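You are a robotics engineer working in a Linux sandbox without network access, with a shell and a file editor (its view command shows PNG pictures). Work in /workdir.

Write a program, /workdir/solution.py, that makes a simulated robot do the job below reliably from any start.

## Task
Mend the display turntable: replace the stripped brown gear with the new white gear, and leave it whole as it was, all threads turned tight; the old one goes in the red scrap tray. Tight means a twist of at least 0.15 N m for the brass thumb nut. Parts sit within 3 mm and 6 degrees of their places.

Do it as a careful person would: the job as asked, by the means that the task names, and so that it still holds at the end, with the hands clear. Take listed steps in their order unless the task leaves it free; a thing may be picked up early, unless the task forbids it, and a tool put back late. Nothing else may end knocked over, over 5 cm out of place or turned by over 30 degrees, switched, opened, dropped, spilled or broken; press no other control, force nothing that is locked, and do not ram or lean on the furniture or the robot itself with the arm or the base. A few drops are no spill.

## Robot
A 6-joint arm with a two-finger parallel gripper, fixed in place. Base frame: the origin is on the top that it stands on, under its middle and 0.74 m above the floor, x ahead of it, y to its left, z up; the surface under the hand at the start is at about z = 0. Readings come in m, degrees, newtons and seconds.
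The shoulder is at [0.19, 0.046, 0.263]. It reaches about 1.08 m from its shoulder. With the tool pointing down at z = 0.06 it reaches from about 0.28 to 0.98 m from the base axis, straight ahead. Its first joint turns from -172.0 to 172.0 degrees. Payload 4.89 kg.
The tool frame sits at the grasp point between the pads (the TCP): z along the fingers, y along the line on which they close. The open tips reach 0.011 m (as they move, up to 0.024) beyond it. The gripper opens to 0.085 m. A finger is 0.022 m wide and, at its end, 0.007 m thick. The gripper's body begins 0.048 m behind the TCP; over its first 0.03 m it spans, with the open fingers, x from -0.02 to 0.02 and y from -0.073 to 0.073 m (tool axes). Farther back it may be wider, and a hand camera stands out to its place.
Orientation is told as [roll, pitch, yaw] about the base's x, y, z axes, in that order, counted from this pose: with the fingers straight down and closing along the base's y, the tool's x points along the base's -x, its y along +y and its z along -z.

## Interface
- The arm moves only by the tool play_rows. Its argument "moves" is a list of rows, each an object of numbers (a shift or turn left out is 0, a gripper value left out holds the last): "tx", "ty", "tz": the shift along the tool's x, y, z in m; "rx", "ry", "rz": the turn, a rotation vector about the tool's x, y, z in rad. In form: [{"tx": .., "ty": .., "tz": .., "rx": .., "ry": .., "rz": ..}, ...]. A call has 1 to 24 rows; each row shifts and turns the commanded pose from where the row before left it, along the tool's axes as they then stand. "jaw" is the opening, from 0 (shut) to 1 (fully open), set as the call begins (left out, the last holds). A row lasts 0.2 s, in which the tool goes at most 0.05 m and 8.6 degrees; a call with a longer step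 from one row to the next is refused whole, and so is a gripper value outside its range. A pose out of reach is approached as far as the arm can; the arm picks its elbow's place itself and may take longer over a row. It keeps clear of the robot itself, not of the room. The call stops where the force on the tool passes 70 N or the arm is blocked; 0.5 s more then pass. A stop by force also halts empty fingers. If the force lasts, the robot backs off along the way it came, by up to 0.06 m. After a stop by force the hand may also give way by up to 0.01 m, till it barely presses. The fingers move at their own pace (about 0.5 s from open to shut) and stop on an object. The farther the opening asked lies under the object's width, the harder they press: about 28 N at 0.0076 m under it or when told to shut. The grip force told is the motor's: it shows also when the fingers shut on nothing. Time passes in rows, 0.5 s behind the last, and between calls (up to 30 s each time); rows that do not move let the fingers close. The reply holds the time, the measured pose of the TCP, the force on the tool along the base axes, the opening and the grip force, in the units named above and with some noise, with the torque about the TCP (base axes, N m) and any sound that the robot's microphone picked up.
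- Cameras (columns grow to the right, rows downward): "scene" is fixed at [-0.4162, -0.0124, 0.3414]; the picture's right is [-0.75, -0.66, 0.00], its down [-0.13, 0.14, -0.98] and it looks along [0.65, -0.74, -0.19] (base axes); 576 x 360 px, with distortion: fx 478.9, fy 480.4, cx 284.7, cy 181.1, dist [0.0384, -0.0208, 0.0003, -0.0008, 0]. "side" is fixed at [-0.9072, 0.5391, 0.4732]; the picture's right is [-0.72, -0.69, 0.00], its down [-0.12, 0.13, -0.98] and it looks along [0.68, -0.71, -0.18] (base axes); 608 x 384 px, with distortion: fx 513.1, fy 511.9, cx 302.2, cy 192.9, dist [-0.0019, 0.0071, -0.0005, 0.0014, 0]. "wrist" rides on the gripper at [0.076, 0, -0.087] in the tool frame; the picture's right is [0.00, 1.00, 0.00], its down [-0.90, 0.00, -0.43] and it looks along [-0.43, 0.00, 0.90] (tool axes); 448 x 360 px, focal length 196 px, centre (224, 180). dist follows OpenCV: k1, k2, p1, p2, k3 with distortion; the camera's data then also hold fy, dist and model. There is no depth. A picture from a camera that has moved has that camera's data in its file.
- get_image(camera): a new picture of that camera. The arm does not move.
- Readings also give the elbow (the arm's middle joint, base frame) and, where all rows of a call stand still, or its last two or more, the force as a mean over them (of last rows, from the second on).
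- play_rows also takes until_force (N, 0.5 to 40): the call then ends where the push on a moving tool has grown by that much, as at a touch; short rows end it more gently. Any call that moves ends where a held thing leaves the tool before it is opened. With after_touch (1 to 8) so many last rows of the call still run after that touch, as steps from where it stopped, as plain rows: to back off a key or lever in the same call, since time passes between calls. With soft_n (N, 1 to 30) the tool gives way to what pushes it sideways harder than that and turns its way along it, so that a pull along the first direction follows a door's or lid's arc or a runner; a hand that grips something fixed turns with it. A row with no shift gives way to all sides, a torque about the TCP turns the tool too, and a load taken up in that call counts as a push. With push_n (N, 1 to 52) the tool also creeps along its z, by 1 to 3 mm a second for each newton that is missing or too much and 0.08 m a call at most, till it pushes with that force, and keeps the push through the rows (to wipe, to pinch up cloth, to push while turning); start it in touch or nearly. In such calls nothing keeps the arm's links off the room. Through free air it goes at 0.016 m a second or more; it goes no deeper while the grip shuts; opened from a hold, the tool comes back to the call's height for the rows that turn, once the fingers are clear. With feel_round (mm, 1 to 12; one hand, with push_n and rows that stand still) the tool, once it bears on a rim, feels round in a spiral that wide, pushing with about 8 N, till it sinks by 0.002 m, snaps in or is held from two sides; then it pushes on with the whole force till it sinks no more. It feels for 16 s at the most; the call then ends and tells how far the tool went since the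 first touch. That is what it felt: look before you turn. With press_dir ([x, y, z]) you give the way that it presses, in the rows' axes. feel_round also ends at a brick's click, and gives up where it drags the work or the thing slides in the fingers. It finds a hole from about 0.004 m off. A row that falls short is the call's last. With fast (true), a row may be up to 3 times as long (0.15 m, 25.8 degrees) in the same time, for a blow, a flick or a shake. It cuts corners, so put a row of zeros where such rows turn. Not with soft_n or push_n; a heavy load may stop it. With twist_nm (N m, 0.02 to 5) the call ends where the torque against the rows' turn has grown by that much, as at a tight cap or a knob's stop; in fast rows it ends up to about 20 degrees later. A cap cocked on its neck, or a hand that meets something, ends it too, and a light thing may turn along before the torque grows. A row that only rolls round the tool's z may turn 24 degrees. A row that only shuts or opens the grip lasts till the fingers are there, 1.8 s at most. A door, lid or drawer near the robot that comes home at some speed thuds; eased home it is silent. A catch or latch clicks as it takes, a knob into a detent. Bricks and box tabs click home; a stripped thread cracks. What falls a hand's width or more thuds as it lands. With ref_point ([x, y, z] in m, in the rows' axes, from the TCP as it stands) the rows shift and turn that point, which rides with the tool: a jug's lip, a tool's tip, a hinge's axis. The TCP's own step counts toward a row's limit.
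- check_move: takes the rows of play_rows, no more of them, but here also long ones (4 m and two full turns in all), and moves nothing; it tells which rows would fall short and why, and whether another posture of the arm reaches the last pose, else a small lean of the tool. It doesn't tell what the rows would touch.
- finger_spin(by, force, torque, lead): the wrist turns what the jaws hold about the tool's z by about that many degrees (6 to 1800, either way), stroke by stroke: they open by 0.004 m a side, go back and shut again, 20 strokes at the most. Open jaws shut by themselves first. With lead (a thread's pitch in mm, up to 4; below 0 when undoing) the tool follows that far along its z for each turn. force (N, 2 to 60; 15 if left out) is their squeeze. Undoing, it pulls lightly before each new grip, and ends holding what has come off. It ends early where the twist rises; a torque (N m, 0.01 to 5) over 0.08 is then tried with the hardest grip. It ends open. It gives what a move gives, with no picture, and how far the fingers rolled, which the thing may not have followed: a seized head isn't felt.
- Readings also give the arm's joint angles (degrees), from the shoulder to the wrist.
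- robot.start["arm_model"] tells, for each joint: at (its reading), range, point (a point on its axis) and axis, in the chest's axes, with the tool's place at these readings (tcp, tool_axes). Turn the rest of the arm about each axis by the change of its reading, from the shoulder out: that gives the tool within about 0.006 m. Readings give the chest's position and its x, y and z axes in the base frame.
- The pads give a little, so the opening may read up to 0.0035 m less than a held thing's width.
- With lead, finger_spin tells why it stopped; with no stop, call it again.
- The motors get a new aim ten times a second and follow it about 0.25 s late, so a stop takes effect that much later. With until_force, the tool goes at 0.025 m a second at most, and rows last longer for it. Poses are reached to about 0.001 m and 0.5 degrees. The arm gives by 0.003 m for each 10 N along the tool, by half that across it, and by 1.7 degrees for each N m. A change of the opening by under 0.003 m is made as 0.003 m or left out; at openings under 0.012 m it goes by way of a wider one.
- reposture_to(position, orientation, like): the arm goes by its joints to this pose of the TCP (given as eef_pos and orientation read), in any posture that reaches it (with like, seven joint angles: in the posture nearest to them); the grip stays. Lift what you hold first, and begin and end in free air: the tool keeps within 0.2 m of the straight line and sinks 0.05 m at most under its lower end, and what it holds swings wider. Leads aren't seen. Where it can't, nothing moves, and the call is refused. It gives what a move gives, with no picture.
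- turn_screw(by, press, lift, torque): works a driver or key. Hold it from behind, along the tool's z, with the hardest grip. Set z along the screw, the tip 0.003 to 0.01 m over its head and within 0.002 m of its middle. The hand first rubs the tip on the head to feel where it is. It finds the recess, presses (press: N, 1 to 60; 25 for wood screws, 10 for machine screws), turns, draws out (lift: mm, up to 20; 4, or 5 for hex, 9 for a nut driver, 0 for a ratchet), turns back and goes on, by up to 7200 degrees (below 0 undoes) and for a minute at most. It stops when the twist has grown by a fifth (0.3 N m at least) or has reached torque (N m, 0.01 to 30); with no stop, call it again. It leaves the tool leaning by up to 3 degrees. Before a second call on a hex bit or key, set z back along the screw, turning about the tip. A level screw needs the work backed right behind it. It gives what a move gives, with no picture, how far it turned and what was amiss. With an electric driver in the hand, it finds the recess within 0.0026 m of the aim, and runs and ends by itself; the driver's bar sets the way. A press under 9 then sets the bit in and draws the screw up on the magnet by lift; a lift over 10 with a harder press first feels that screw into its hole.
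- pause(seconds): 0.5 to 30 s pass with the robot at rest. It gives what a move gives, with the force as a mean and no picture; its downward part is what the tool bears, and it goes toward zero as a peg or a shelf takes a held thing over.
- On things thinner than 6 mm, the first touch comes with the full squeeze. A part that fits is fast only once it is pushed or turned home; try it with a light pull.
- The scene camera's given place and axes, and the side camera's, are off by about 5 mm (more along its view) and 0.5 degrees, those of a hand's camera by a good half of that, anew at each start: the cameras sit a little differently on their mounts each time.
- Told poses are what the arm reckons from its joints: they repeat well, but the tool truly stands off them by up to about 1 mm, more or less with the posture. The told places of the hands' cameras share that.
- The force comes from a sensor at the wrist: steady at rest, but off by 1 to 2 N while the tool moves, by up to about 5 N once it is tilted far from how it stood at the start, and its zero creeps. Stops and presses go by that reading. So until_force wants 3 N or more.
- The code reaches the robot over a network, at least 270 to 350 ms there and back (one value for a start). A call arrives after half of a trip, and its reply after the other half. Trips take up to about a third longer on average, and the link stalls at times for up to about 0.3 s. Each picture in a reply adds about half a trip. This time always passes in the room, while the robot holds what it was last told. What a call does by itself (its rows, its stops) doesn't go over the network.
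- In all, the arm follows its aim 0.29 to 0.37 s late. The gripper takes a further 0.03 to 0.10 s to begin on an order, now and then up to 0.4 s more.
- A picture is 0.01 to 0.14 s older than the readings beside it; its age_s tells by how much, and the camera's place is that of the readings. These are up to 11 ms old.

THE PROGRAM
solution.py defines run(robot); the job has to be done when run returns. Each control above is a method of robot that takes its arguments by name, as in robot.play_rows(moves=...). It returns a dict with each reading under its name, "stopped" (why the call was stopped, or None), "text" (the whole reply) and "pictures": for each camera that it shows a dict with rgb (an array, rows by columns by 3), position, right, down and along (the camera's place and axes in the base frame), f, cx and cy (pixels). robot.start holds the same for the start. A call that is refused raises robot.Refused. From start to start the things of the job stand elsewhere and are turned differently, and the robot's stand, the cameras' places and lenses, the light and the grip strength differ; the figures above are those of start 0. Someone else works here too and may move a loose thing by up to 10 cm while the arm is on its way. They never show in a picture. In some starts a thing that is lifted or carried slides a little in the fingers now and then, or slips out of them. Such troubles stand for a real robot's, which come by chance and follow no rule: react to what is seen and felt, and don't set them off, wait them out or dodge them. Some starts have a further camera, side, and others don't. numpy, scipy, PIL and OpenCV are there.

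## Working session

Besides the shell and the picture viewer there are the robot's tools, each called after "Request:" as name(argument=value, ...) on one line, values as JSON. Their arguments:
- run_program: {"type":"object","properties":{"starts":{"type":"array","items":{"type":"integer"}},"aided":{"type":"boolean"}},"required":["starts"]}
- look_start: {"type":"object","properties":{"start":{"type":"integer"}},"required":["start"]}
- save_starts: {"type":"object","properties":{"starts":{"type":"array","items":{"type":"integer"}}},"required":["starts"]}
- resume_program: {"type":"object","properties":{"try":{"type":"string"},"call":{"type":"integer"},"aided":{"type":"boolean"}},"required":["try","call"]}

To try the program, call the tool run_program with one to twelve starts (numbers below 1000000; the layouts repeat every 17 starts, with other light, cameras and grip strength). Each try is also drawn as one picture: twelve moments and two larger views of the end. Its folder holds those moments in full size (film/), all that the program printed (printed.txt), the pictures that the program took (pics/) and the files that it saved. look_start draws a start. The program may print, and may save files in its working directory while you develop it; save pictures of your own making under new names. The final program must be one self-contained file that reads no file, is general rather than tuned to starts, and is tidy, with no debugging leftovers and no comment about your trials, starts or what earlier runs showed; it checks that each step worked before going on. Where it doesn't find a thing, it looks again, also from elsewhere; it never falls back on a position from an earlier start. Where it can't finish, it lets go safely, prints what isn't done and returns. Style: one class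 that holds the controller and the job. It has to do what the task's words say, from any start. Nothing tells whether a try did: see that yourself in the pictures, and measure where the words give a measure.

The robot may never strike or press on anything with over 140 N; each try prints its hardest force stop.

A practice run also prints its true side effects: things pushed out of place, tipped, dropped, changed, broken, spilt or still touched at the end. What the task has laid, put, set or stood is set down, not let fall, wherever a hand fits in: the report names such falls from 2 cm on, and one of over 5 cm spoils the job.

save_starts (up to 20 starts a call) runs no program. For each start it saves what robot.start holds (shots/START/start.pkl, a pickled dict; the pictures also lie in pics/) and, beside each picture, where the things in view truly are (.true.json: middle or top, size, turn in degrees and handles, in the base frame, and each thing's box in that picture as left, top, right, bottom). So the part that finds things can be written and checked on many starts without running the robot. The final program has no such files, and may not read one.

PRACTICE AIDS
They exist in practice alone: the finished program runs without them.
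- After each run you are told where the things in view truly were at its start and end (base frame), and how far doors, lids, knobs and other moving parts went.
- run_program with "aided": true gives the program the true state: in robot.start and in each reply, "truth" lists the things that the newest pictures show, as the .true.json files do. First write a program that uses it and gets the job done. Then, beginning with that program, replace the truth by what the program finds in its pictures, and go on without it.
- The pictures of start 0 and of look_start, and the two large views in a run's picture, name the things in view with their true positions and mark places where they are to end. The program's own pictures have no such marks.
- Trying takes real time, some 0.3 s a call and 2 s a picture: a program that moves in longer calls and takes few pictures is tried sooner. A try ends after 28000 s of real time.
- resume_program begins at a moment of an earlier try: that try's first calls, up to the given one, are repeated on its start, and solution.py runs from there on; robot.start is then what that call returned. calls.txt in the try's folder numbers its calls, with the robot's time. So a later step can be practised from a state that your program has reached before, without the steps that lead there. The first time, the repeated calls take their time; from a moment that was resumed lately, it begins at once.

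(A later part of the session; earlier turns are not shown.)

```bash
cd /workdir && wc -l core.py dev.py && sed -n 1,420p core.py
```

```text
 1077 core.py
   60 dev.py
 1137 total
"""Mends the display turntable: the stripped brown gear is swapped for the new white one.

Lengths are in metres, angles in degrees. A pose is (x, y, z, yaw) of a part's bottom centre.
"""
from collections import namedtuple
from itertools import chain, product

import cv2
import numpy as np
from scipy.ndimage import map_coordinates
from scipy.spatial.transform import Rotation

# An upright disc (radius r) or slab (half sides hx, hy) from z0 to z1. Its outline shows as a step
# in the colour cue, higher inside for sign 1 and spread over the width soft. Without a cue it only
# hides other outlines.
Solid = namedtuple("Solid", "x y z0 z1 r hx hy cue sign soft", defaults=(0, 0, 0, None, 1, 0))
# blob: the solid by which it is spotted. size: the radius that it takes up round each x of its spine.
# width: the opening when it is held. grip: x and z of the TCP on it. seat: its x and z on the
# turntable. entry: the z of its bottom where it meets the top of its pin. face: the opening at which
# the finger tips can bear on it from above, and the z at which they do. tilts: the ways in which it
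# may come to lie after a fall, besides upright.
Part = namedtuple("Part", "solids blob size width grip seat entry face tilts spine", defaults=(None,) * 6 + ((0,),))

SPINDLE, PIN, STUD, PINION = -0.016, 0.0345, 0.0738, (0.0348, 0.0284, 0.0285)
BASE = [Solid(0, 0, 0.0285, 0.0285, hx=0.0916, hy=0.0607, cue="light"),
        Solid(0.0348, 0.0284, 0.0285, 0.0285, 0.0141, cue="light", sign=-1),
        *[Solid(x, y, 0.0295, 0.0295, 0.0027, cue="light", sign=-1)
          for x in (-0.0836, 0.0836) for y in (-0.0528, 0.0528)],
        *[Solid(x, 0, 0.0285, 0.072, 0.005) for x in (-STUD, STUD)],
        Solid(SPINDLE, 0, 0.029, 0.037, 0.034), Solid(SPINDLE, 0, 0.037, 0.078, 0.011),
        Solid(SPINDLE, 0, 0.078, 0.107, 0.004), Solid(PIN, 0, 0.029, 0.037, 0.02)]
NUT = Part([Solid(0, 0, 0, 0.005, 0.007), Solid(0, 0, 0.005, 0.014, 0.0121), Solid(0, 0, 0, 0, 0.003, sign=-1),
            Solid(0, 0, 0.014, 0.014, 0.0123, cue="shiny"), Solid(0, 0, 0.014, 0.014, 0.0031, cue="light", sign=-1)],
           Solid(0, 0, 0.01, 0.01, 0.0125, cue="shiny"), 0.013, 0.0248, (0, 0.026), None, 0.072, (0, 0.014), (45, 90, 180))
GEAR = Part([Solid(0, 0, 0, 0.008, 0.018, soft=0.004), Solid(0, 0, 0.008, 0.021, 0.0073), Solid(0, 0, 0, 0, 0.003, sign=-1),
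             Solid(0, 0, 0.008, 0.008, 0.0175, cue="pale", soft=0.004),
             Solid(0, 0, 0.021, 0.021, 0.003, cue="light", sign=-1)],
            Solid(0, 0, 0.01, 0.01, 0.0175, cue="white"),
            0.02, 0.0155, (0, 0.0335), (PIN, 0.029), 0.06, (0.022, 0.008), (90, 132, 180))
PARTS = {
    "cap": Part([Solid(0, 0, 0, 0.0147, 0.0101), Solid(0, 0, 0.0173, 0.0173, 0.0083), Solid(0, 0, 0, 0, 0.0042, sign=-1),
                 Solid(0, 0, 0.016, 0.016, 0.0093, cue="pale", soft=0.002)],
                Solid(0, 0, 0.014, 0.014, 0.009, cue="white"),
                0.01, 0.0193, (0, 0.0255), (SPINDLE, 0.097), 0.107, (0, 0.017), (87, 180)),
    "platter": Part([Solid(0, 0, 0, 0.005, 0.0645), Solid(0, 0, 0.006, 0.018, 0.0157),
                     Solid(0, 0, 0.006, 0.006, 0.0617, cue="light", sign=-1),
                     Solid(0, 0, 0.018, 0.018, 0.0157, cue="light")],
                    Solid(0, 0, 0.006, 0.006, 0.0617, cue="dark"),
                    0.065, 0.031, (0, 0.031), (SPINDLE, 0.078), 0.107, (0.043, 0.006), (12, 28)),
    "near nut": NUT._replace(seat=(-STUD, 0.059)),
    "far nut": NUT._replace(seat=(STUD, 0.059)),
    "bridge": Part([Solid(0, 0, 0.004, 0.008, hx=0.0882, hy=0.019, cue="red"),
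                    *[Solid(x, 0, 0.008, 0.008, r, cue="red", sign=-1)
                      for x, r in ((-STUD, 0.0036), (SPINDLE, 0.0118), (PIN, 0.0031), (STUD, 0.0036))],
                    Solid(0.05, 0, 0.008, 0.02, hx=0.006, hy=0.006)],
                   Solid(0, 0, 0.007, 0.007, hx=0.088, hy=0.019, cue="red"),
                   0.025, 0.0382, (0.01, 0.024), (0, 0.051), 0.078, (0, 0.008), (12,), (-0.07, 0, 0.07)),
    "brown gear": GEAR._replace(blob=GEAR.blob._replace(cue="brown")),
    "white gear": GEAR,
    "turntable": Part(BASE, Solid(0, 0, 0.04, 0.04, hx=0.1, hy=0.07, cue="white"), 0.12),
    "scrap tray": Part([Solid(0, 0, 0.022, 0.022, hx=0.064, hy=0.064, cue="red")],
                       Solid(0, 0, 0.015, 0.015, hx=0.062, hy=0.062, cue="red"), 0.09),
}
TRAY_FLOOR = 0.004
PITCH = 0.001                             # of the thumb nuts' thread
TIGHT = 0.22                              # N m, safely over the 0.15 asked for
CARRY, LOOKOUT = 0.155, 0.37              # TCP heights that clear the turntable, and all on the table
CELL, CELLS = 0.005, 520                  # the map of bare table, centred on the robot
DOWN = np.diag([-1.0, 1.0, -1.0])         # the tool's axes at yaw 0
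UP, UPRIGHT = np.array([0.0, 0.0, 1.0]), np.zeros(3)
BACK, SLANT = 35, 55                      # how far the tool may lean at the table: camera down, and camera up
WOOD = np.array([1.18, 1.0, 0.77])        # the table's hue in white light
BLURS, HEADINGS = (0.7, 1.2, 2.0, 3.2), 12   # of the contour maps: in pixels, and round a half turn
BULK = np.array([(0, 0.07, -0.045), (0, -0.07, -0.045), (0.07, 0, -0.07), (0.1, 0, -0.07), (-0.04, 0, -0.08),
                 *[(x, y, z) for x in (-0.04, 0.04) for y in (-0.05, 0.05) for z in (-0.17, -0.27)]])  # hand and wrist
MOUNT_SPREAD = np.array([0.002, 0.002, 0.006, 0.006, 0.006, 0.006])


def spin(yaw):
    return Rotation.from_euler("z", yaw, degrees=True).as_matrix()


def toward(heading, angle):
    """The lean, a rotation vector, that tips what is upright toward a heading."""
    return angle * spin(heading)[:, 1]


def attitude(yaw, lean):
    return Rotation.from_rotvec(lean, degrees=True).as_matrix() @ spin(yaw)


def place(pose, points):
    """Points given in a part's frame, in the robot's base frame."""
    return np.asarray(points, float) @ spin(pose[3]).T + pose[:3]


def wrap(angle):
    return (angle + 180) % 360 - 180


def apart(a, b):
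    return np.linalg.norm(np.asarray(a)[..., :2] - np.asarray(b)[..., :2], axis=-1)


def tip(opening):
    """How far the finger tips reach beyond the TCP."""
    return 0.025 - 1.8 * opening ** 2


def inside(solid, xy):
    """How far points lie inside a solid's footprint (negative outside)."""
    d = np.abs(xy - [solid.x, solid.y]) - [solid.hx, solid.hy]
    return solid.r - np.linalg.norm(np.maximum(d, 0), axis=-1) - np.minimum(d.max(-1), 0)


def outline(solid):
    """Points round a solid's footprint, and the outward normal at each."""
    if solid.r:
        turns = np.linspace(0, 2 * np.pi, max(16, int(solid.r * 3000)), endpoint=False)
        normals = np.c_[np.cos(turns), np.sin(turns)]
        return solid.r * normals + [solid.x, solid.y], normals
    half, points, normals = np.array([solid.hx, solid.hy]), [], []
    for normal in np.array([(1.0, 0), (-1, 0), (0, 1), (0, -1)]):
        along = np.abs(normal[::-1]) * half
        shares = np.linspace(-0.88, 0.88, int(150 * along.sum() ** 0.5))
        points.append(normal * half + shares[:, None] * along)
        normals.append(np.tile(normal, (len(shares), 1)))
    return np.vstack(points) + [solid.x, solid.y], np.vstack(normals)


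def shape(name):
    """The solids that make up a part's body and its holes."""
    return [s for s in PARTS[name].solids if not s.cue or s.sign < 0 or s.z1 > s.z0]


def lowest(name, axes):
    """The height of a turned part's lowest point over its bottom centre."""
    return min((np.c_[xy, np.full(len(xy), z)] @ axes[2]).min()
               for s in shape(name) for xy in outline(s)[:1] for z in (s.z0, s.z1))


def wire_frame(name, eye):
    """A part's edges that show from a point in its frame; per row a point, its tangent, length and softness."""
    rows = []
    for s in shape(name):
        xy, normals = outline(s)
        length = (2 * np.pi * s.r + 4 * (s.hx + s.hy)) / len(xy)
        rows += [(*p, z, -n[1], n[0], 0, length, s.soft) for p, n in zip(xy, normals) for z in {s.z0, s.z1}]
        away = eye[:2] - (s.x, s.y)
        if 0 < s.r < np.linalg.norm(away):
            for turn in np.arctan2(away[1], away[0]) + np.array([-1, 1]) * np.arccos(s.r / np.linalg.norm(away)):
                rows += [(s.x + s.r * np.cos(turn), s.y + s.r * np.sin(turn), z, 0, 0, 1, 0.002, s.soft)
                         for z in np.arange(s.z0 + 0.001, s.z1, 0.002)]
    rows = np.array(rows)
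    rays = rows[:, :3] + (eye - rows[:, :3]) / np.linalg.norm(eye) * np.geomspace(0.001, 0.024, 8)[:, None, None]
    hidden = [(inside(s, rays[..., :2]) > 1e-4) & (s.z0 < rays[..., 2]) & (rays[..., 2] < s.z1) for s in shape(name)]
    return rows[~np.any(hidden, (0, 1))]


def contours(view):
    """How much each pixel speaks for an edge through it, of whatever colours, by blur and heading."""
    maps = []
    for blur in BLURS:
        image = cv2.GaussianBlur(np.log(view["rgb"].astype(np.float32) + 12), (0, 0), blur)
        gx, gy = (cv2.Sobel(image, -1, *order, scale=blur / 8) for order in ((1, 0), (0, 1)))
        normals = [spin(180 * i / HEADINGS)[:2, 0].astype(np.float32) for i in range(HEADINGS)]
        slopes = np.array([np.linalg.norm(gx * x + gy * y, axis=-1) for x, y in normals])
        beside = np.array([sum(cv2.warpAffine(slope, np.c_[np.eye(2), side * blur * normal], slope.shape[::-1])
                               for side in (-2, 2)) for slope, normal in zip(slopes, normals)])
        across = np.maximum(slopes - np.roll(slopes, HEADINGS // 2, 0), 0)
        maps.append((np.clip(2 - beside / (slopes + 1e-4), 0, 1) * across / (across + 0.04) - 0.25) * view["free"])
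    return np.array(maps)


def box(half, low, high, step):
    """A grid of shifts: half to either side, and from low to high."""
    across = np.arange(-half, half + step / 2, step)
    return np.stack(np.meshgrid(across, across, np.arange(low, high + step / 2, step)), -1).reshape(-1, 3)


class Mender:
    """The controller and the job. A step that fails raises RuntimeError, and is tried again."""

    def __init__(self, robot):
        self.robot = robot
        self.mount = np.zeros(6)   # the hand camera's shift and turn on its mount
        self.gain = None           # white balance
        self.bare = np.zeros((CELLS, CELLS), np.uint8)
        self.base = None           # the turntable's pose
        self.fitted = ["brown gear", "bridge", "far nut", "near nut", "platter", "cap"]
        self.loose = {}            # the pose at which each loose thing was last seen
        self.held = None
        self.lean = UPRIGHT        # of the tool, as last asked for
        self.read(robot.start)
        self.take_measured_as_aim()

    # ---- moving ----

    def read(self, reply):
        self.reply = reply
        self.pos = np.array(reply["eef_pos"])
        self.axes = Rotation.from_euler("xyz", reply["orientation"], degrees=True).as_matrix() @ DOWN
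        self.opening = reply["opening"]

    def take_measured_as_aim(self):
        joints, yaw = self.reply["joint angles"], self.reply["orientation"][2]
        self.aim, self.aim_axes = self.pos, self.axes
        self.yaw = joints[0] - joints[-1] + wrap(yaw - joints[0] + joints[-1])

    @staticmethod
    def facing(point):
        """The yaw at which the wrist is in the middle of its range over a point."""
        return np.degrees(np.arctan2(point[1], point[0])) - 15

    def unwrap(self, yaw, point):
        return self.facing(point) + wrap(yaw - self.facing(point))

    def rows(self, start, axes, to, goal_axes, count):
        """Equal rows from one pose to another."""
        turn = Rotation.from_matrix(axes.T @ goal_axes).as_rotvec() / count
        shifts = [(axes @ Rotation.from_rotvec(i * turn).as_matrix()).T @ (to - start) / count for i in range(count)]
        return [dict(zip(("tx", "ty", "tz", "rx", "ry", "rz"), map(float, (*shift, *turn)))) for shift in shifts]

    def play(self, rows, **how):
        """Plays rows and gives why they stopped early, if they did."""
        for first in range(0, len(rows), 24):
            self.read(self.robot.play_rows(moves=rows[first:first + 24], **how))
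            if self.reply["stopped"]:
                break
        if self.held and (self.opening < PARTS[self.held].width - 0.005 or "left the tool" in self.reply["text"]):
            name = self.held
            if name not in self.fitted:
                self.loose[name] = self.in_hand()
            self.held = None
            self.take_measured_as_aim()
            raise RuntimeError(f"the {name} slipped out of the fingers")
        return self.reply["stopped"]

    def move(self, to, yaw=None, lean=None, step=0.04, trust=0.25, must=True, **how):
        """Moves in a straight line, keeping yaw and lean unless given; gives whether until_force stopped it.

        Rows start from the commanded pose, which is tracked and drawn toward the measured one by trust.
        """
        to, yaw = np.array(to, float), self.yaw if yaw is None else yaw
        lean = self.lean if lean is None else lean
        if abs(yaw - self.yaw) > 120:
            self.move((self.aim + to) / 2, (self.yaw + yaw) / 2, UPRIGHT, step, trust, must, **how)
        start, goal_axes, self.lean = self.aim, attitude(yaw, lean) @ DOWN, lean
        angle = np.degrees(Rotation.from_matrix(self.aim_axes.T @ goal_axes).magnitude())
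        count = int(max(np.linalg.norm(to - start) / step, angle / 8)) + 1
        stopped = self.play(self.rows(start, self.aim_axes, to, goal_axes, count), **how)
        self.aim, self.aim_axes, self.yaw = to, goal_axes, yaw
        if stopped and "as much as was asked" in stopped:
            self.aim = start + (to - start) * ((self.pos - start) @ (to - start)) / ((to - start) @ (to - start))
            return True
        if stopped or np.linalg.norm(self.pos - to) > 0.006:
            self.take_measured_as_aim()
            if must or stopped and "reach" not in stopped:
                raise RuntimeError(f"the arm did not get to {to.round(3)}: {stopped or 'out of reach'}")
        else:
            error = Rotation.from_matrix(goal_axes.T @ self.axes).as_rotvec()
            self.aim = to + trust * (self.pos - to)
            self.aim_axes = goal_axes @ Rotation.from_rotvec(trust * error).as_matrix()
        return False

    def level(self, z, **how):
        """Moves straight up or down."""
        return self.move((*self.aim[:2], z), **{"trust": 0, **how})

    def feel(self, z, force=4.0, step=0.002, **how):
        """Moves up or down until something is touched; gives whether it was."""
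        return self.level(z, step=step, until_force=force, **how)

    def travel(self, to, yaw, z=CARRY, lean=UPRIGHT, **how):
        """Goes over a point at height z, rising clear of the turntable first."""
        clear = max(CARRY, min(z, self.aim[2]))
        if self.aim[2] < clear - 0.01:
            self.level(clear, **how)
        self.move((*to[:2], max(z, CARRY)), yaw, lean, **how)
        if z < CARRY:
            self.move((*to[:2], z), **how)

    def jaws(self, opening):
        self.play([{}], jaw=min(opening / 0.085, 1.0))

    def reaches(self, points, yaw, lean=UPRIGHT):
        poses = [(self.aim, self.aim_axes), ((self.aim + points[0]) / 2, spin((self.yaw + yaw) / 2) @ DOWN)]
        poses += [(np.array(point), attitude(yaw, lean) @ DOWN) for point in points]
        rows = [self.rows(*start, *to, 1)[0] for start, to in zip(poses, poses[1:])]
        return "short by" not in self.robot.check_move(moves=rows)["text"]

    # ---- seeing ----

    def look(self):
        return self.develop(self.robot.get_image(camera="wrist")["pictures"]["wrist"])

    def develop(self, picture):
        """A view: the picture's camera and colour cues, and the pixels that the hand leaves free."""
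        rgb = picture["rgb"].astype(np.float32)
        if self.gain is None:
            hue = rgb / (rgb[..., 1:2] + 1)
            wood = (np.abs(hue - WOOD) < (0.2, 0.1, 0.1)).all(-1) & (hue[..., 0] > 1.1)
            wood &= (rgb[..., 1] > 90) & (rgb[..., 0] < 245)
            self.gain = WOOD / np.median(hue[wood], axis=0) if wood.sum() > 2000 else np.ones(3)
        r, g, b = cv2.split(cv2.GaussianBlur(rgb * self.gain.astype(np.float32), (0, 0), 0.6))
        light = (r + g + b) / 3
        white = np.minimum((b - 0.62 * r) / 0.38, (r - 0.6 * b) / 0.4)
        brass = 1.6 * g - 0.5 * r - 1.3 * b
        view = dict(picture, light=light, white=white, pale=(light + white) / 2, red=r - 2 * g + b,
                    brass=brass, shiny=np.maximum(brass, 3 * (g - 0.85 * r - np.maximum(b - r, 0))),
                    brown=np.minimum(3 * np.minimum(r - b - 0.5 * g, 1.9 * g - r), 5 * (r - 1.22 * g)),
                    dark=white * np.clip((170 - light) / 60, 0, 1),
                    wood=(r > 1.07 * g) & (r < 1.4 * g) & (b > 0.55 * g) & (b < 0.86 * g) & (g > 25),
                    blue=b - r > 0.35 * light, free=np.ones(light.shape, np.float32))
        inner, end = self.opening / 2, tip(self.opening)
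        for side in (-1, 1):
            pad = [(x, side * y, z) for x in (-0.011, 0.011) for y in (inner, inner + 0.008) for z in (end, end - 0.038)]
            joint = [(x, side * y, end - z) for x in (-0.012, 0.012) for y in (inner + 0.002, inner + 0.02)
                     for z in (0.034, 0.05)]
            body = [(x, side * y, -0.055) for x in (-0.018, 0.018) for y in (-0.01, 0.068)]
            for corners in (pad, pad[1::2] + joint, joint + body[1::2], body):
                self.blank(view, np.array(corners) @ self.axes.T + self.pos)
        view["free"][297:] = 0
        return view

    def blank(self, view, corners):
        hull = cv2.convexHull(self.project(view, corners).round().astype(np.int32))
        cv2.fillConvexPoly(view["free"], hull, 0)
        cv2.polylines(view["free"], [hull], True, 0, 3)

    def past_held(self, view):
        """The view without the pixels that the held part may hide."""
        view = dict(view, free=view["free"].copy())
        for solid in PARTS[self.held].solids if self.held else []:
            xy, normals = outline(solid._replace(r=solid.r + 0.004))
            self.blank(view, place(self.in_hand(), [(*p, z) for p in xy for z in (solid.z0 - 0.003, solid.z1)]))
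        return view

    def camera(self, view):
        axes = np.array([view["right"], view["down"], view["along"]]).T
        return view["position"] + axes @ self.mount[:3], axes @ Rotation.from_rotvec(self.mount[3:]).as_matrix()

    def project(self, view, points):
        eye, axes = self.camera(view)
        q = (points - eye) @ axes
        return view["f"] * q[..., :2] / np.maximum(q[..., 2:], 1e-3) + (view["cx"] - 0.5, view["cy"] - 0.5)

    @staticmethod
    def sample(image, pixels):
        return map_coordinates(image, [pixels[..., 1], pixels[..., 0]], order=1)

    def edges(self, view, solids, pose, reach):
        """Seeks the solids' visible outlines within reach pixels of where the pose puts them.

        Gives a row per outline point: the point, its pixel as found, the edge's normal (shorter where
        it is soft), how clear it is, the side to which glare shifts it and its share of the solid.
        """
        eye = (self.camera(view)[0] - pose[:3]) @ spin(pose[3])
        offsets = np.arange(-reach - 0.25, reach + 0.3, 0.25)
        rows = [np.zeros((0, 10))]
        for solid in (s for s in solids if s.cue):
            xy, normals = outline(solid)
            z = np.where(((eye[:2] - xy) * normals).sum(1) > 0, solid.z0, solid.z1)
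            points = np.c_[xy, z]
            pixels = self.project(view, place(pose, points))
            seen = self.sample(view["free"], pixels) > 0.99
            for other in solids:
                if other is not solid and other.z1 > max(other.z0, solid.z0 + 0.002):
                    rise = (np.linspace(other.z0, other.z1, 6)[:, None] - z) / (eye[2] - z)
                    seen &= ~((rise > 0) & (inside(other, xy + rise[..., None] * (eye[:2] - xy)) > -0.002)).any(0)
            if not seen.any():
                continue
            points, normals, pixels = points[seen], normals[seen], pixels[seen]
            ahead = points + 0.001 * np.c_[-normals[:, 1], normals[:, 0], np.zeros(len(points))]
            along = self.project(view, place(pose, ahead)) - pixels
            scale = np.linalg.norm(along, axis=1)[:, None]
            across = along[:, ::-1] * (-1, 1) / scale
            soft = np.maximum(1.5, 1000 * solid.soft * scale)
            lines = np.array([(pixels + share * soft * along / scale)[:, None] + offsets[:, None] * across[:, None]
                              for share in np.linspace(-0.6, 0.6, 5)])
            inner, outer = (self.sample(view[solid.cue], lines + (side * soft * across)[:, None]).mean(0)
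                            for side in (-0.5, 0.5))
            step = solid.sign * (inner - outer) / (self.sample(view["light"], lines[2]).mean(1)[:, None] + 20)
            peaks = (step[:, 1:-1] >= step[:, :-2]) & (step[:, 1:-1] >= step[:, 2:])
            best = (peaks * step[:, 1:-1] * np.exp(-0.5 * (offsets[1:-1] / reach) ** 2)).argmax(1)
            each = np.arange(len(points))
            before, top, after = (step[each, best + i] for i in range(3))
            bend = np.minimum(before - 2 * top + after, -1e-6)
            shift = offsets[best + 1] + 0.125 * np.clip((before - after) / bend, -1, 1)
            weight = np.minimum(top / 0.3, 1) * (top > 0.06) * peaks[each, best]
            extras = np.full((len(points), 2), (solid.sign * (solid.cue != "red"), 1 / len(xy)))
            rows.append(np.c_[points, pixels + shift[:, None] * across, across * 1.5 / soft, weight, extras])
        return np.vstack(rows)

    def fit(self, solids, pose, views, free=(0, 1, 3), reaches=(6, 3, 1.5, 1.5), calibrate=False):
        """Fits the free members of a pose, and if asked the camera's mount, to the outlines in the views.

        Gives the pose and the share of the outlines that was found in place.
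        """
        pose, free = np.array(pose, float), list(free)
        start, spread = pose[free], np.array([0.05, 0.05, 0.05, 50])[free]

        def misses(x, found):
            pose[free] = start + x[:len(free)] * spread
            if calibrate:
                self.mount = x[-6:] * MOUNT_SPREAD
            glare = 0.3 * x[len(free)]
            return np.concatenate([((self.project(view, place(pose, e[:, :3])) - e[:, 3:5]) * e[:, 5:7]).sum(1)
                                   + glare * e[:, 8] for view, e in zip(views, found)])

        x = np.append(np.zeros(len(free) + 1), self.mount / MOUNT_SPREAD if calibrate else [])
        unit = np.eye(len(x))
        for reach in reaches:
            found = [self.edges(view, solids, pose, reach) for view in views]
            clear = np.concatenate([e[:, 7] for e in found])
            if np.count_nonzero(clear) < 8:
                return pose, 0.0
            slopes = np.array([misses(x + d, found) - misses(x - d, found) for d in 0.005 * unit]) / 0.01
            miss = misses(x, found)
            for scale in np.array([1, 0.5, 0.3, 0.2, 0.2]) * reach:
```

```bash
cd /workdir && cat dev.py && cat mk.sh && cat tv.py && cat ed.py && cat tr.sh
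```

```text
# ======== dev wrapper ========
import json, traceback, inspect as _insp
class Dev(Mender):
    def __init__(s, robot):
        s.looks=[]; s.truth=[]; s.f=open('trace.txt','w'); s.depth=0; s.ncall=0
        super().__init__(robot)
    def say(s,*a):
        print('%7.1f'%s.reply['t'],' '*s.depth,*a,file=s.f,flush=True)
    def look(s):
        rep=s.robot.get_image(camera='wrist'); pic=rep['pictures']['wrist']; s.truth=rep.get('truth',[])
        tag='/'.join(f.function for f in _insp.stack()[1:5] if f.function not in('w','run'))
        s.looks.append(dict(tag=tag,t=s.reply['t'],p=s.reply['eef_pos'],o=s.reply['orientation'],w=s.opening,j=s.reply['joint angles'],truth=s.truth,held=s.held,fitted=list(s.fitted),step=getattr(s,'step',None),note=getattr(s,'note',None),
            mount=s.mount.tolist(),gain=None if s.gain is None else s.gain.tolist(),base=None if s.base is None else s.base.tolist(),loose={k:v.tolist() for k,v in s.loose.items()},
            cam={k:(np.asarray(v).tolist()) for k,v in pic.items() if k!='rgb'}))
        s.say('look #%d'%(len(s.looks)-1),tag)
        if s.held:
            ts=[t for t in s.truth if s.held.split()[-1] in t['name'] and (s.held.split()[0] in t['name'] or 'gear' not in s.held) and 'centre' in t]
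            if ts:
                t=min(ts,key=lambda t:np.linalg.norm(np.array(t['centre'])-s.pos)); h=s.in_hand()
                d=spin(h[3]).T@(np.array([*t['centre'][:2],t['foot_top_z'][0]])-h[:3]); s.say('   TRUE in hand',(d*1000).round(1),'tilt',t['tilt'],'yaw',round(wrap(t['yaw']-h[3])))
        return s.develop(pic)
    def play(s,rows,**how):
        try: return super().play(rows,**how)
        finally:
            r=s.reply; extra=[l for l in r['text'].split('\n') if l.split(':')[0] not in('t','eef_pos','orientation','wrist_force','moment','opening','grasp_force','joint angles','elbow','chest position','chest axes','truth','stopped') and not l.startswith(('joints allow','mean force'))]
            s.say('.',len(rows),{k:round(v,3) for k,v in how.items()},*r['eef_pos'],'|',*r['orientation'],'F',*r['wrist_force'],'Mz',r['moment'][2],'op',r['opening'],(r['stopped'] or '')[:200 if 'feel_round' in how else 60],str(extra)[:300] if extra else '')
    def fit(s,solids,pose,views,*a,**k):
        p,q=super().fit(solids,pose,views,*a,**k)
        s.say('fit',len(solids),(p*[1000,1000,1000,1]).round(1),'d',((p-pose)*[1000,1000,1000,1]).round(1),'q %.2f'%q,(s.mount*[1000,1000,1000,57,57,57]).round(2) if k.get('calibrate') else '')
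        return p,q
    def make_out(s,name,views,guess,*a):
        q,f,R=super().make_out(name,views,guess,*a); tilt=np.degrees(np.arccos(R[2,2].clip(-1,1)))
        ts=[(t['centre'],t['tilt']) for t in s.truth if name.split()[-1] in t['name'] and 'centre' in t and apart(t['centre'],f)<0.04]
        s.say('make_out',name,guess.round(3),a,'q %.2f'%q,f.round(4),'tilt %.0f'%tilt,'TRUE',ts)
        print('[%s q%.2f z%.0f tilt%.0f true%s]'%(name,q,f[2]*1000,tilt,[t[1] for t in ts]),end=' ')
        return q,f,R
def _wrap(name):
    def w(s,*a,**k):
        if name in('take_off','put_on'): s.step=name+' '+a[0]
        s.say('>',name,*[x if isinstance(x,str) else np.round(x,4) for x in a if isinstance(x,(str,np.ndarray,float,int))]); s.depth+=1
        try:
            r=getattr(Mender,name)(s,*a,**k)
            if r is not None and not isinstance(r,dict): s.say('=',[ (np.round(p,3),round(q,2)) for p,q in r] if name=='spots' else str([np.round(x,3).tolist() for x in r]) if isinstance(r,tuple) else np.round(r,4))
            return r
        except RuntimeError as e:
            if not getattr(e,'told',0): e.told=1; s.say('!!!',e); print('t=%.0f'%s.reply['t'],getattr(s,'step',''),end=' ')
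            raise
        finally: s.depth-=1
    setattr(Dev,name,w)
for _n in 'survey take_off put_on hover grasp pick_up lay_down parking_spot offer unscrew screw_tight find recognise recognise_whole_turntable spots scrap press_home refind_turntable clear_hand trace seize retrieve'.split():
    if hasattr(Mender,_n): _wrap(_n)
def run(robot):
    m=Dev(robot)
    try: m.run(); print('finished t=%.0f'%m.reply['t'])
    except RuntimeError as e: print('ENDED',e)
    except Exception: print(traceback.format_exc()[-400:])
    finally:
        json.dump(m.looks,open('log.json','w')); cv2.imwrite('bare.png',m.bare*255)
#!/bin/sh
cd /workdir; cat core.py dev.py > solution.py; python3 -c "import ast;ast.parse(open('solution.py').read())"
from data import *
import core
from core import *
np.set_printoptions(precision=2,suppress=True,linewidth=200)
U=np.array([1000,1000,1000,1])
class Fake:
    def __init__(s,e): s.start={'eef_pos':e['p'],'orientation':e['o'],'opening':e['w'],'joint angles':e['j'],'pictures':{}}
def state(e):
    m=Mender(Fake(e)); m.mount=np.array(e["mount"])[:6]; m.gain=None if e['gain'] is None else np.array(e['gain']); m.held=e['held']; m.fitted=list(e['fitted'])
    m.base=None if e['base'] is None else np.array(e['base']); m.loose={k:np.array(v) for k,v in e['loose'].items()}
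    return m,m.develop(e['pic'])
def tpose(e,name,k=0):
    t=truth(e,name)[k]; return np.array([*t['centre'][:2],t['foot_top_z'][0],t['yaw']],float)
def overlay(m,v,solids,pose,sc=2,reach=1.5):
    im=v['rgb'].copy(); im[v['free']==0,2]=120
    im=cv2.resize(im,None,fx=sc,fy=sc,interpolation=cv2.INTER_CUBIC)
    if solids:
      for e in m.edges(v,solids,pose,reach):
        u=e[3:5] if e[7]>0 else m.project(v,place(pose,e[:3]))
        cv2.circle(im,tuple(((u+0.5)*sc-0.5).round().astype(int).tolist()),1,(0,255,0) if e[7]>0 else (255,0,255),-1)
    return im
def crop(m,v,point,half=30,sc=5,im=None):
    u=m.project(v,np.array(point[:3])); im=v['rgb'] if im is None else im
    c=cv2.getRectSubPix(np.ascontiguousarray(im),(2*half,2*half),(float(u[0]),float(u[1])))
    return cv2.resize(c,None,fx=sc,fy=sc,interpolation=cv2.INTER_CUBIC)
def sheet(ims,cols,out='tmp/m.png'):
    ims=list(ims)
    while len(ims)%cols: ims.append(ims[0]*0)
    cv2.imwrite(out,np.vstack([np.hstack(ims[i:i+cols]) for i in range(0,len(ims),cols)])[:,:,::-1])
class Ed:
    def __init__(s,f='core.py'): s.f=f; s.s=open(f).read()
    def rep(s,a,b,n=1):
        assert s.s.count(a)==n,(a,s.s.count(a)); s.s=s.s.replace(a,b)
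    def method(s,name,text):
        """replace a whole method (with decorator)"""
        import re
        m=re.search(r'^(    @staticmethod\n)?    def %s\(.*?(?=^    @|^    def |^    # ----|^\ndef |\Z)'%name,s.s,re.S|re.M)
        assert m,name
        s.s=s.s[:m.start()]+(text.strip('\n')+'\n\n' if text.strip() else '')+s.s[m.end():]
    def save(s): open(s.f,'w').write(s.s)
#!/bin/sh
# tr.sh run t0 t1 [width]
awk -v a=$2 -v b=$3 '$1>=a && $1<=b' runs/$(echo $1 | sed 's/s/_start/')/trace.txt | grep -v "> spots\|> check_hold" | sed "s/array//g; s/  */ /g; s/\[[\"']stopped.*//; s/the force on the tool changed.*/TOUCH/; s/until_force/uf/; s/'//g" | cut -c1-${4:-130}
```

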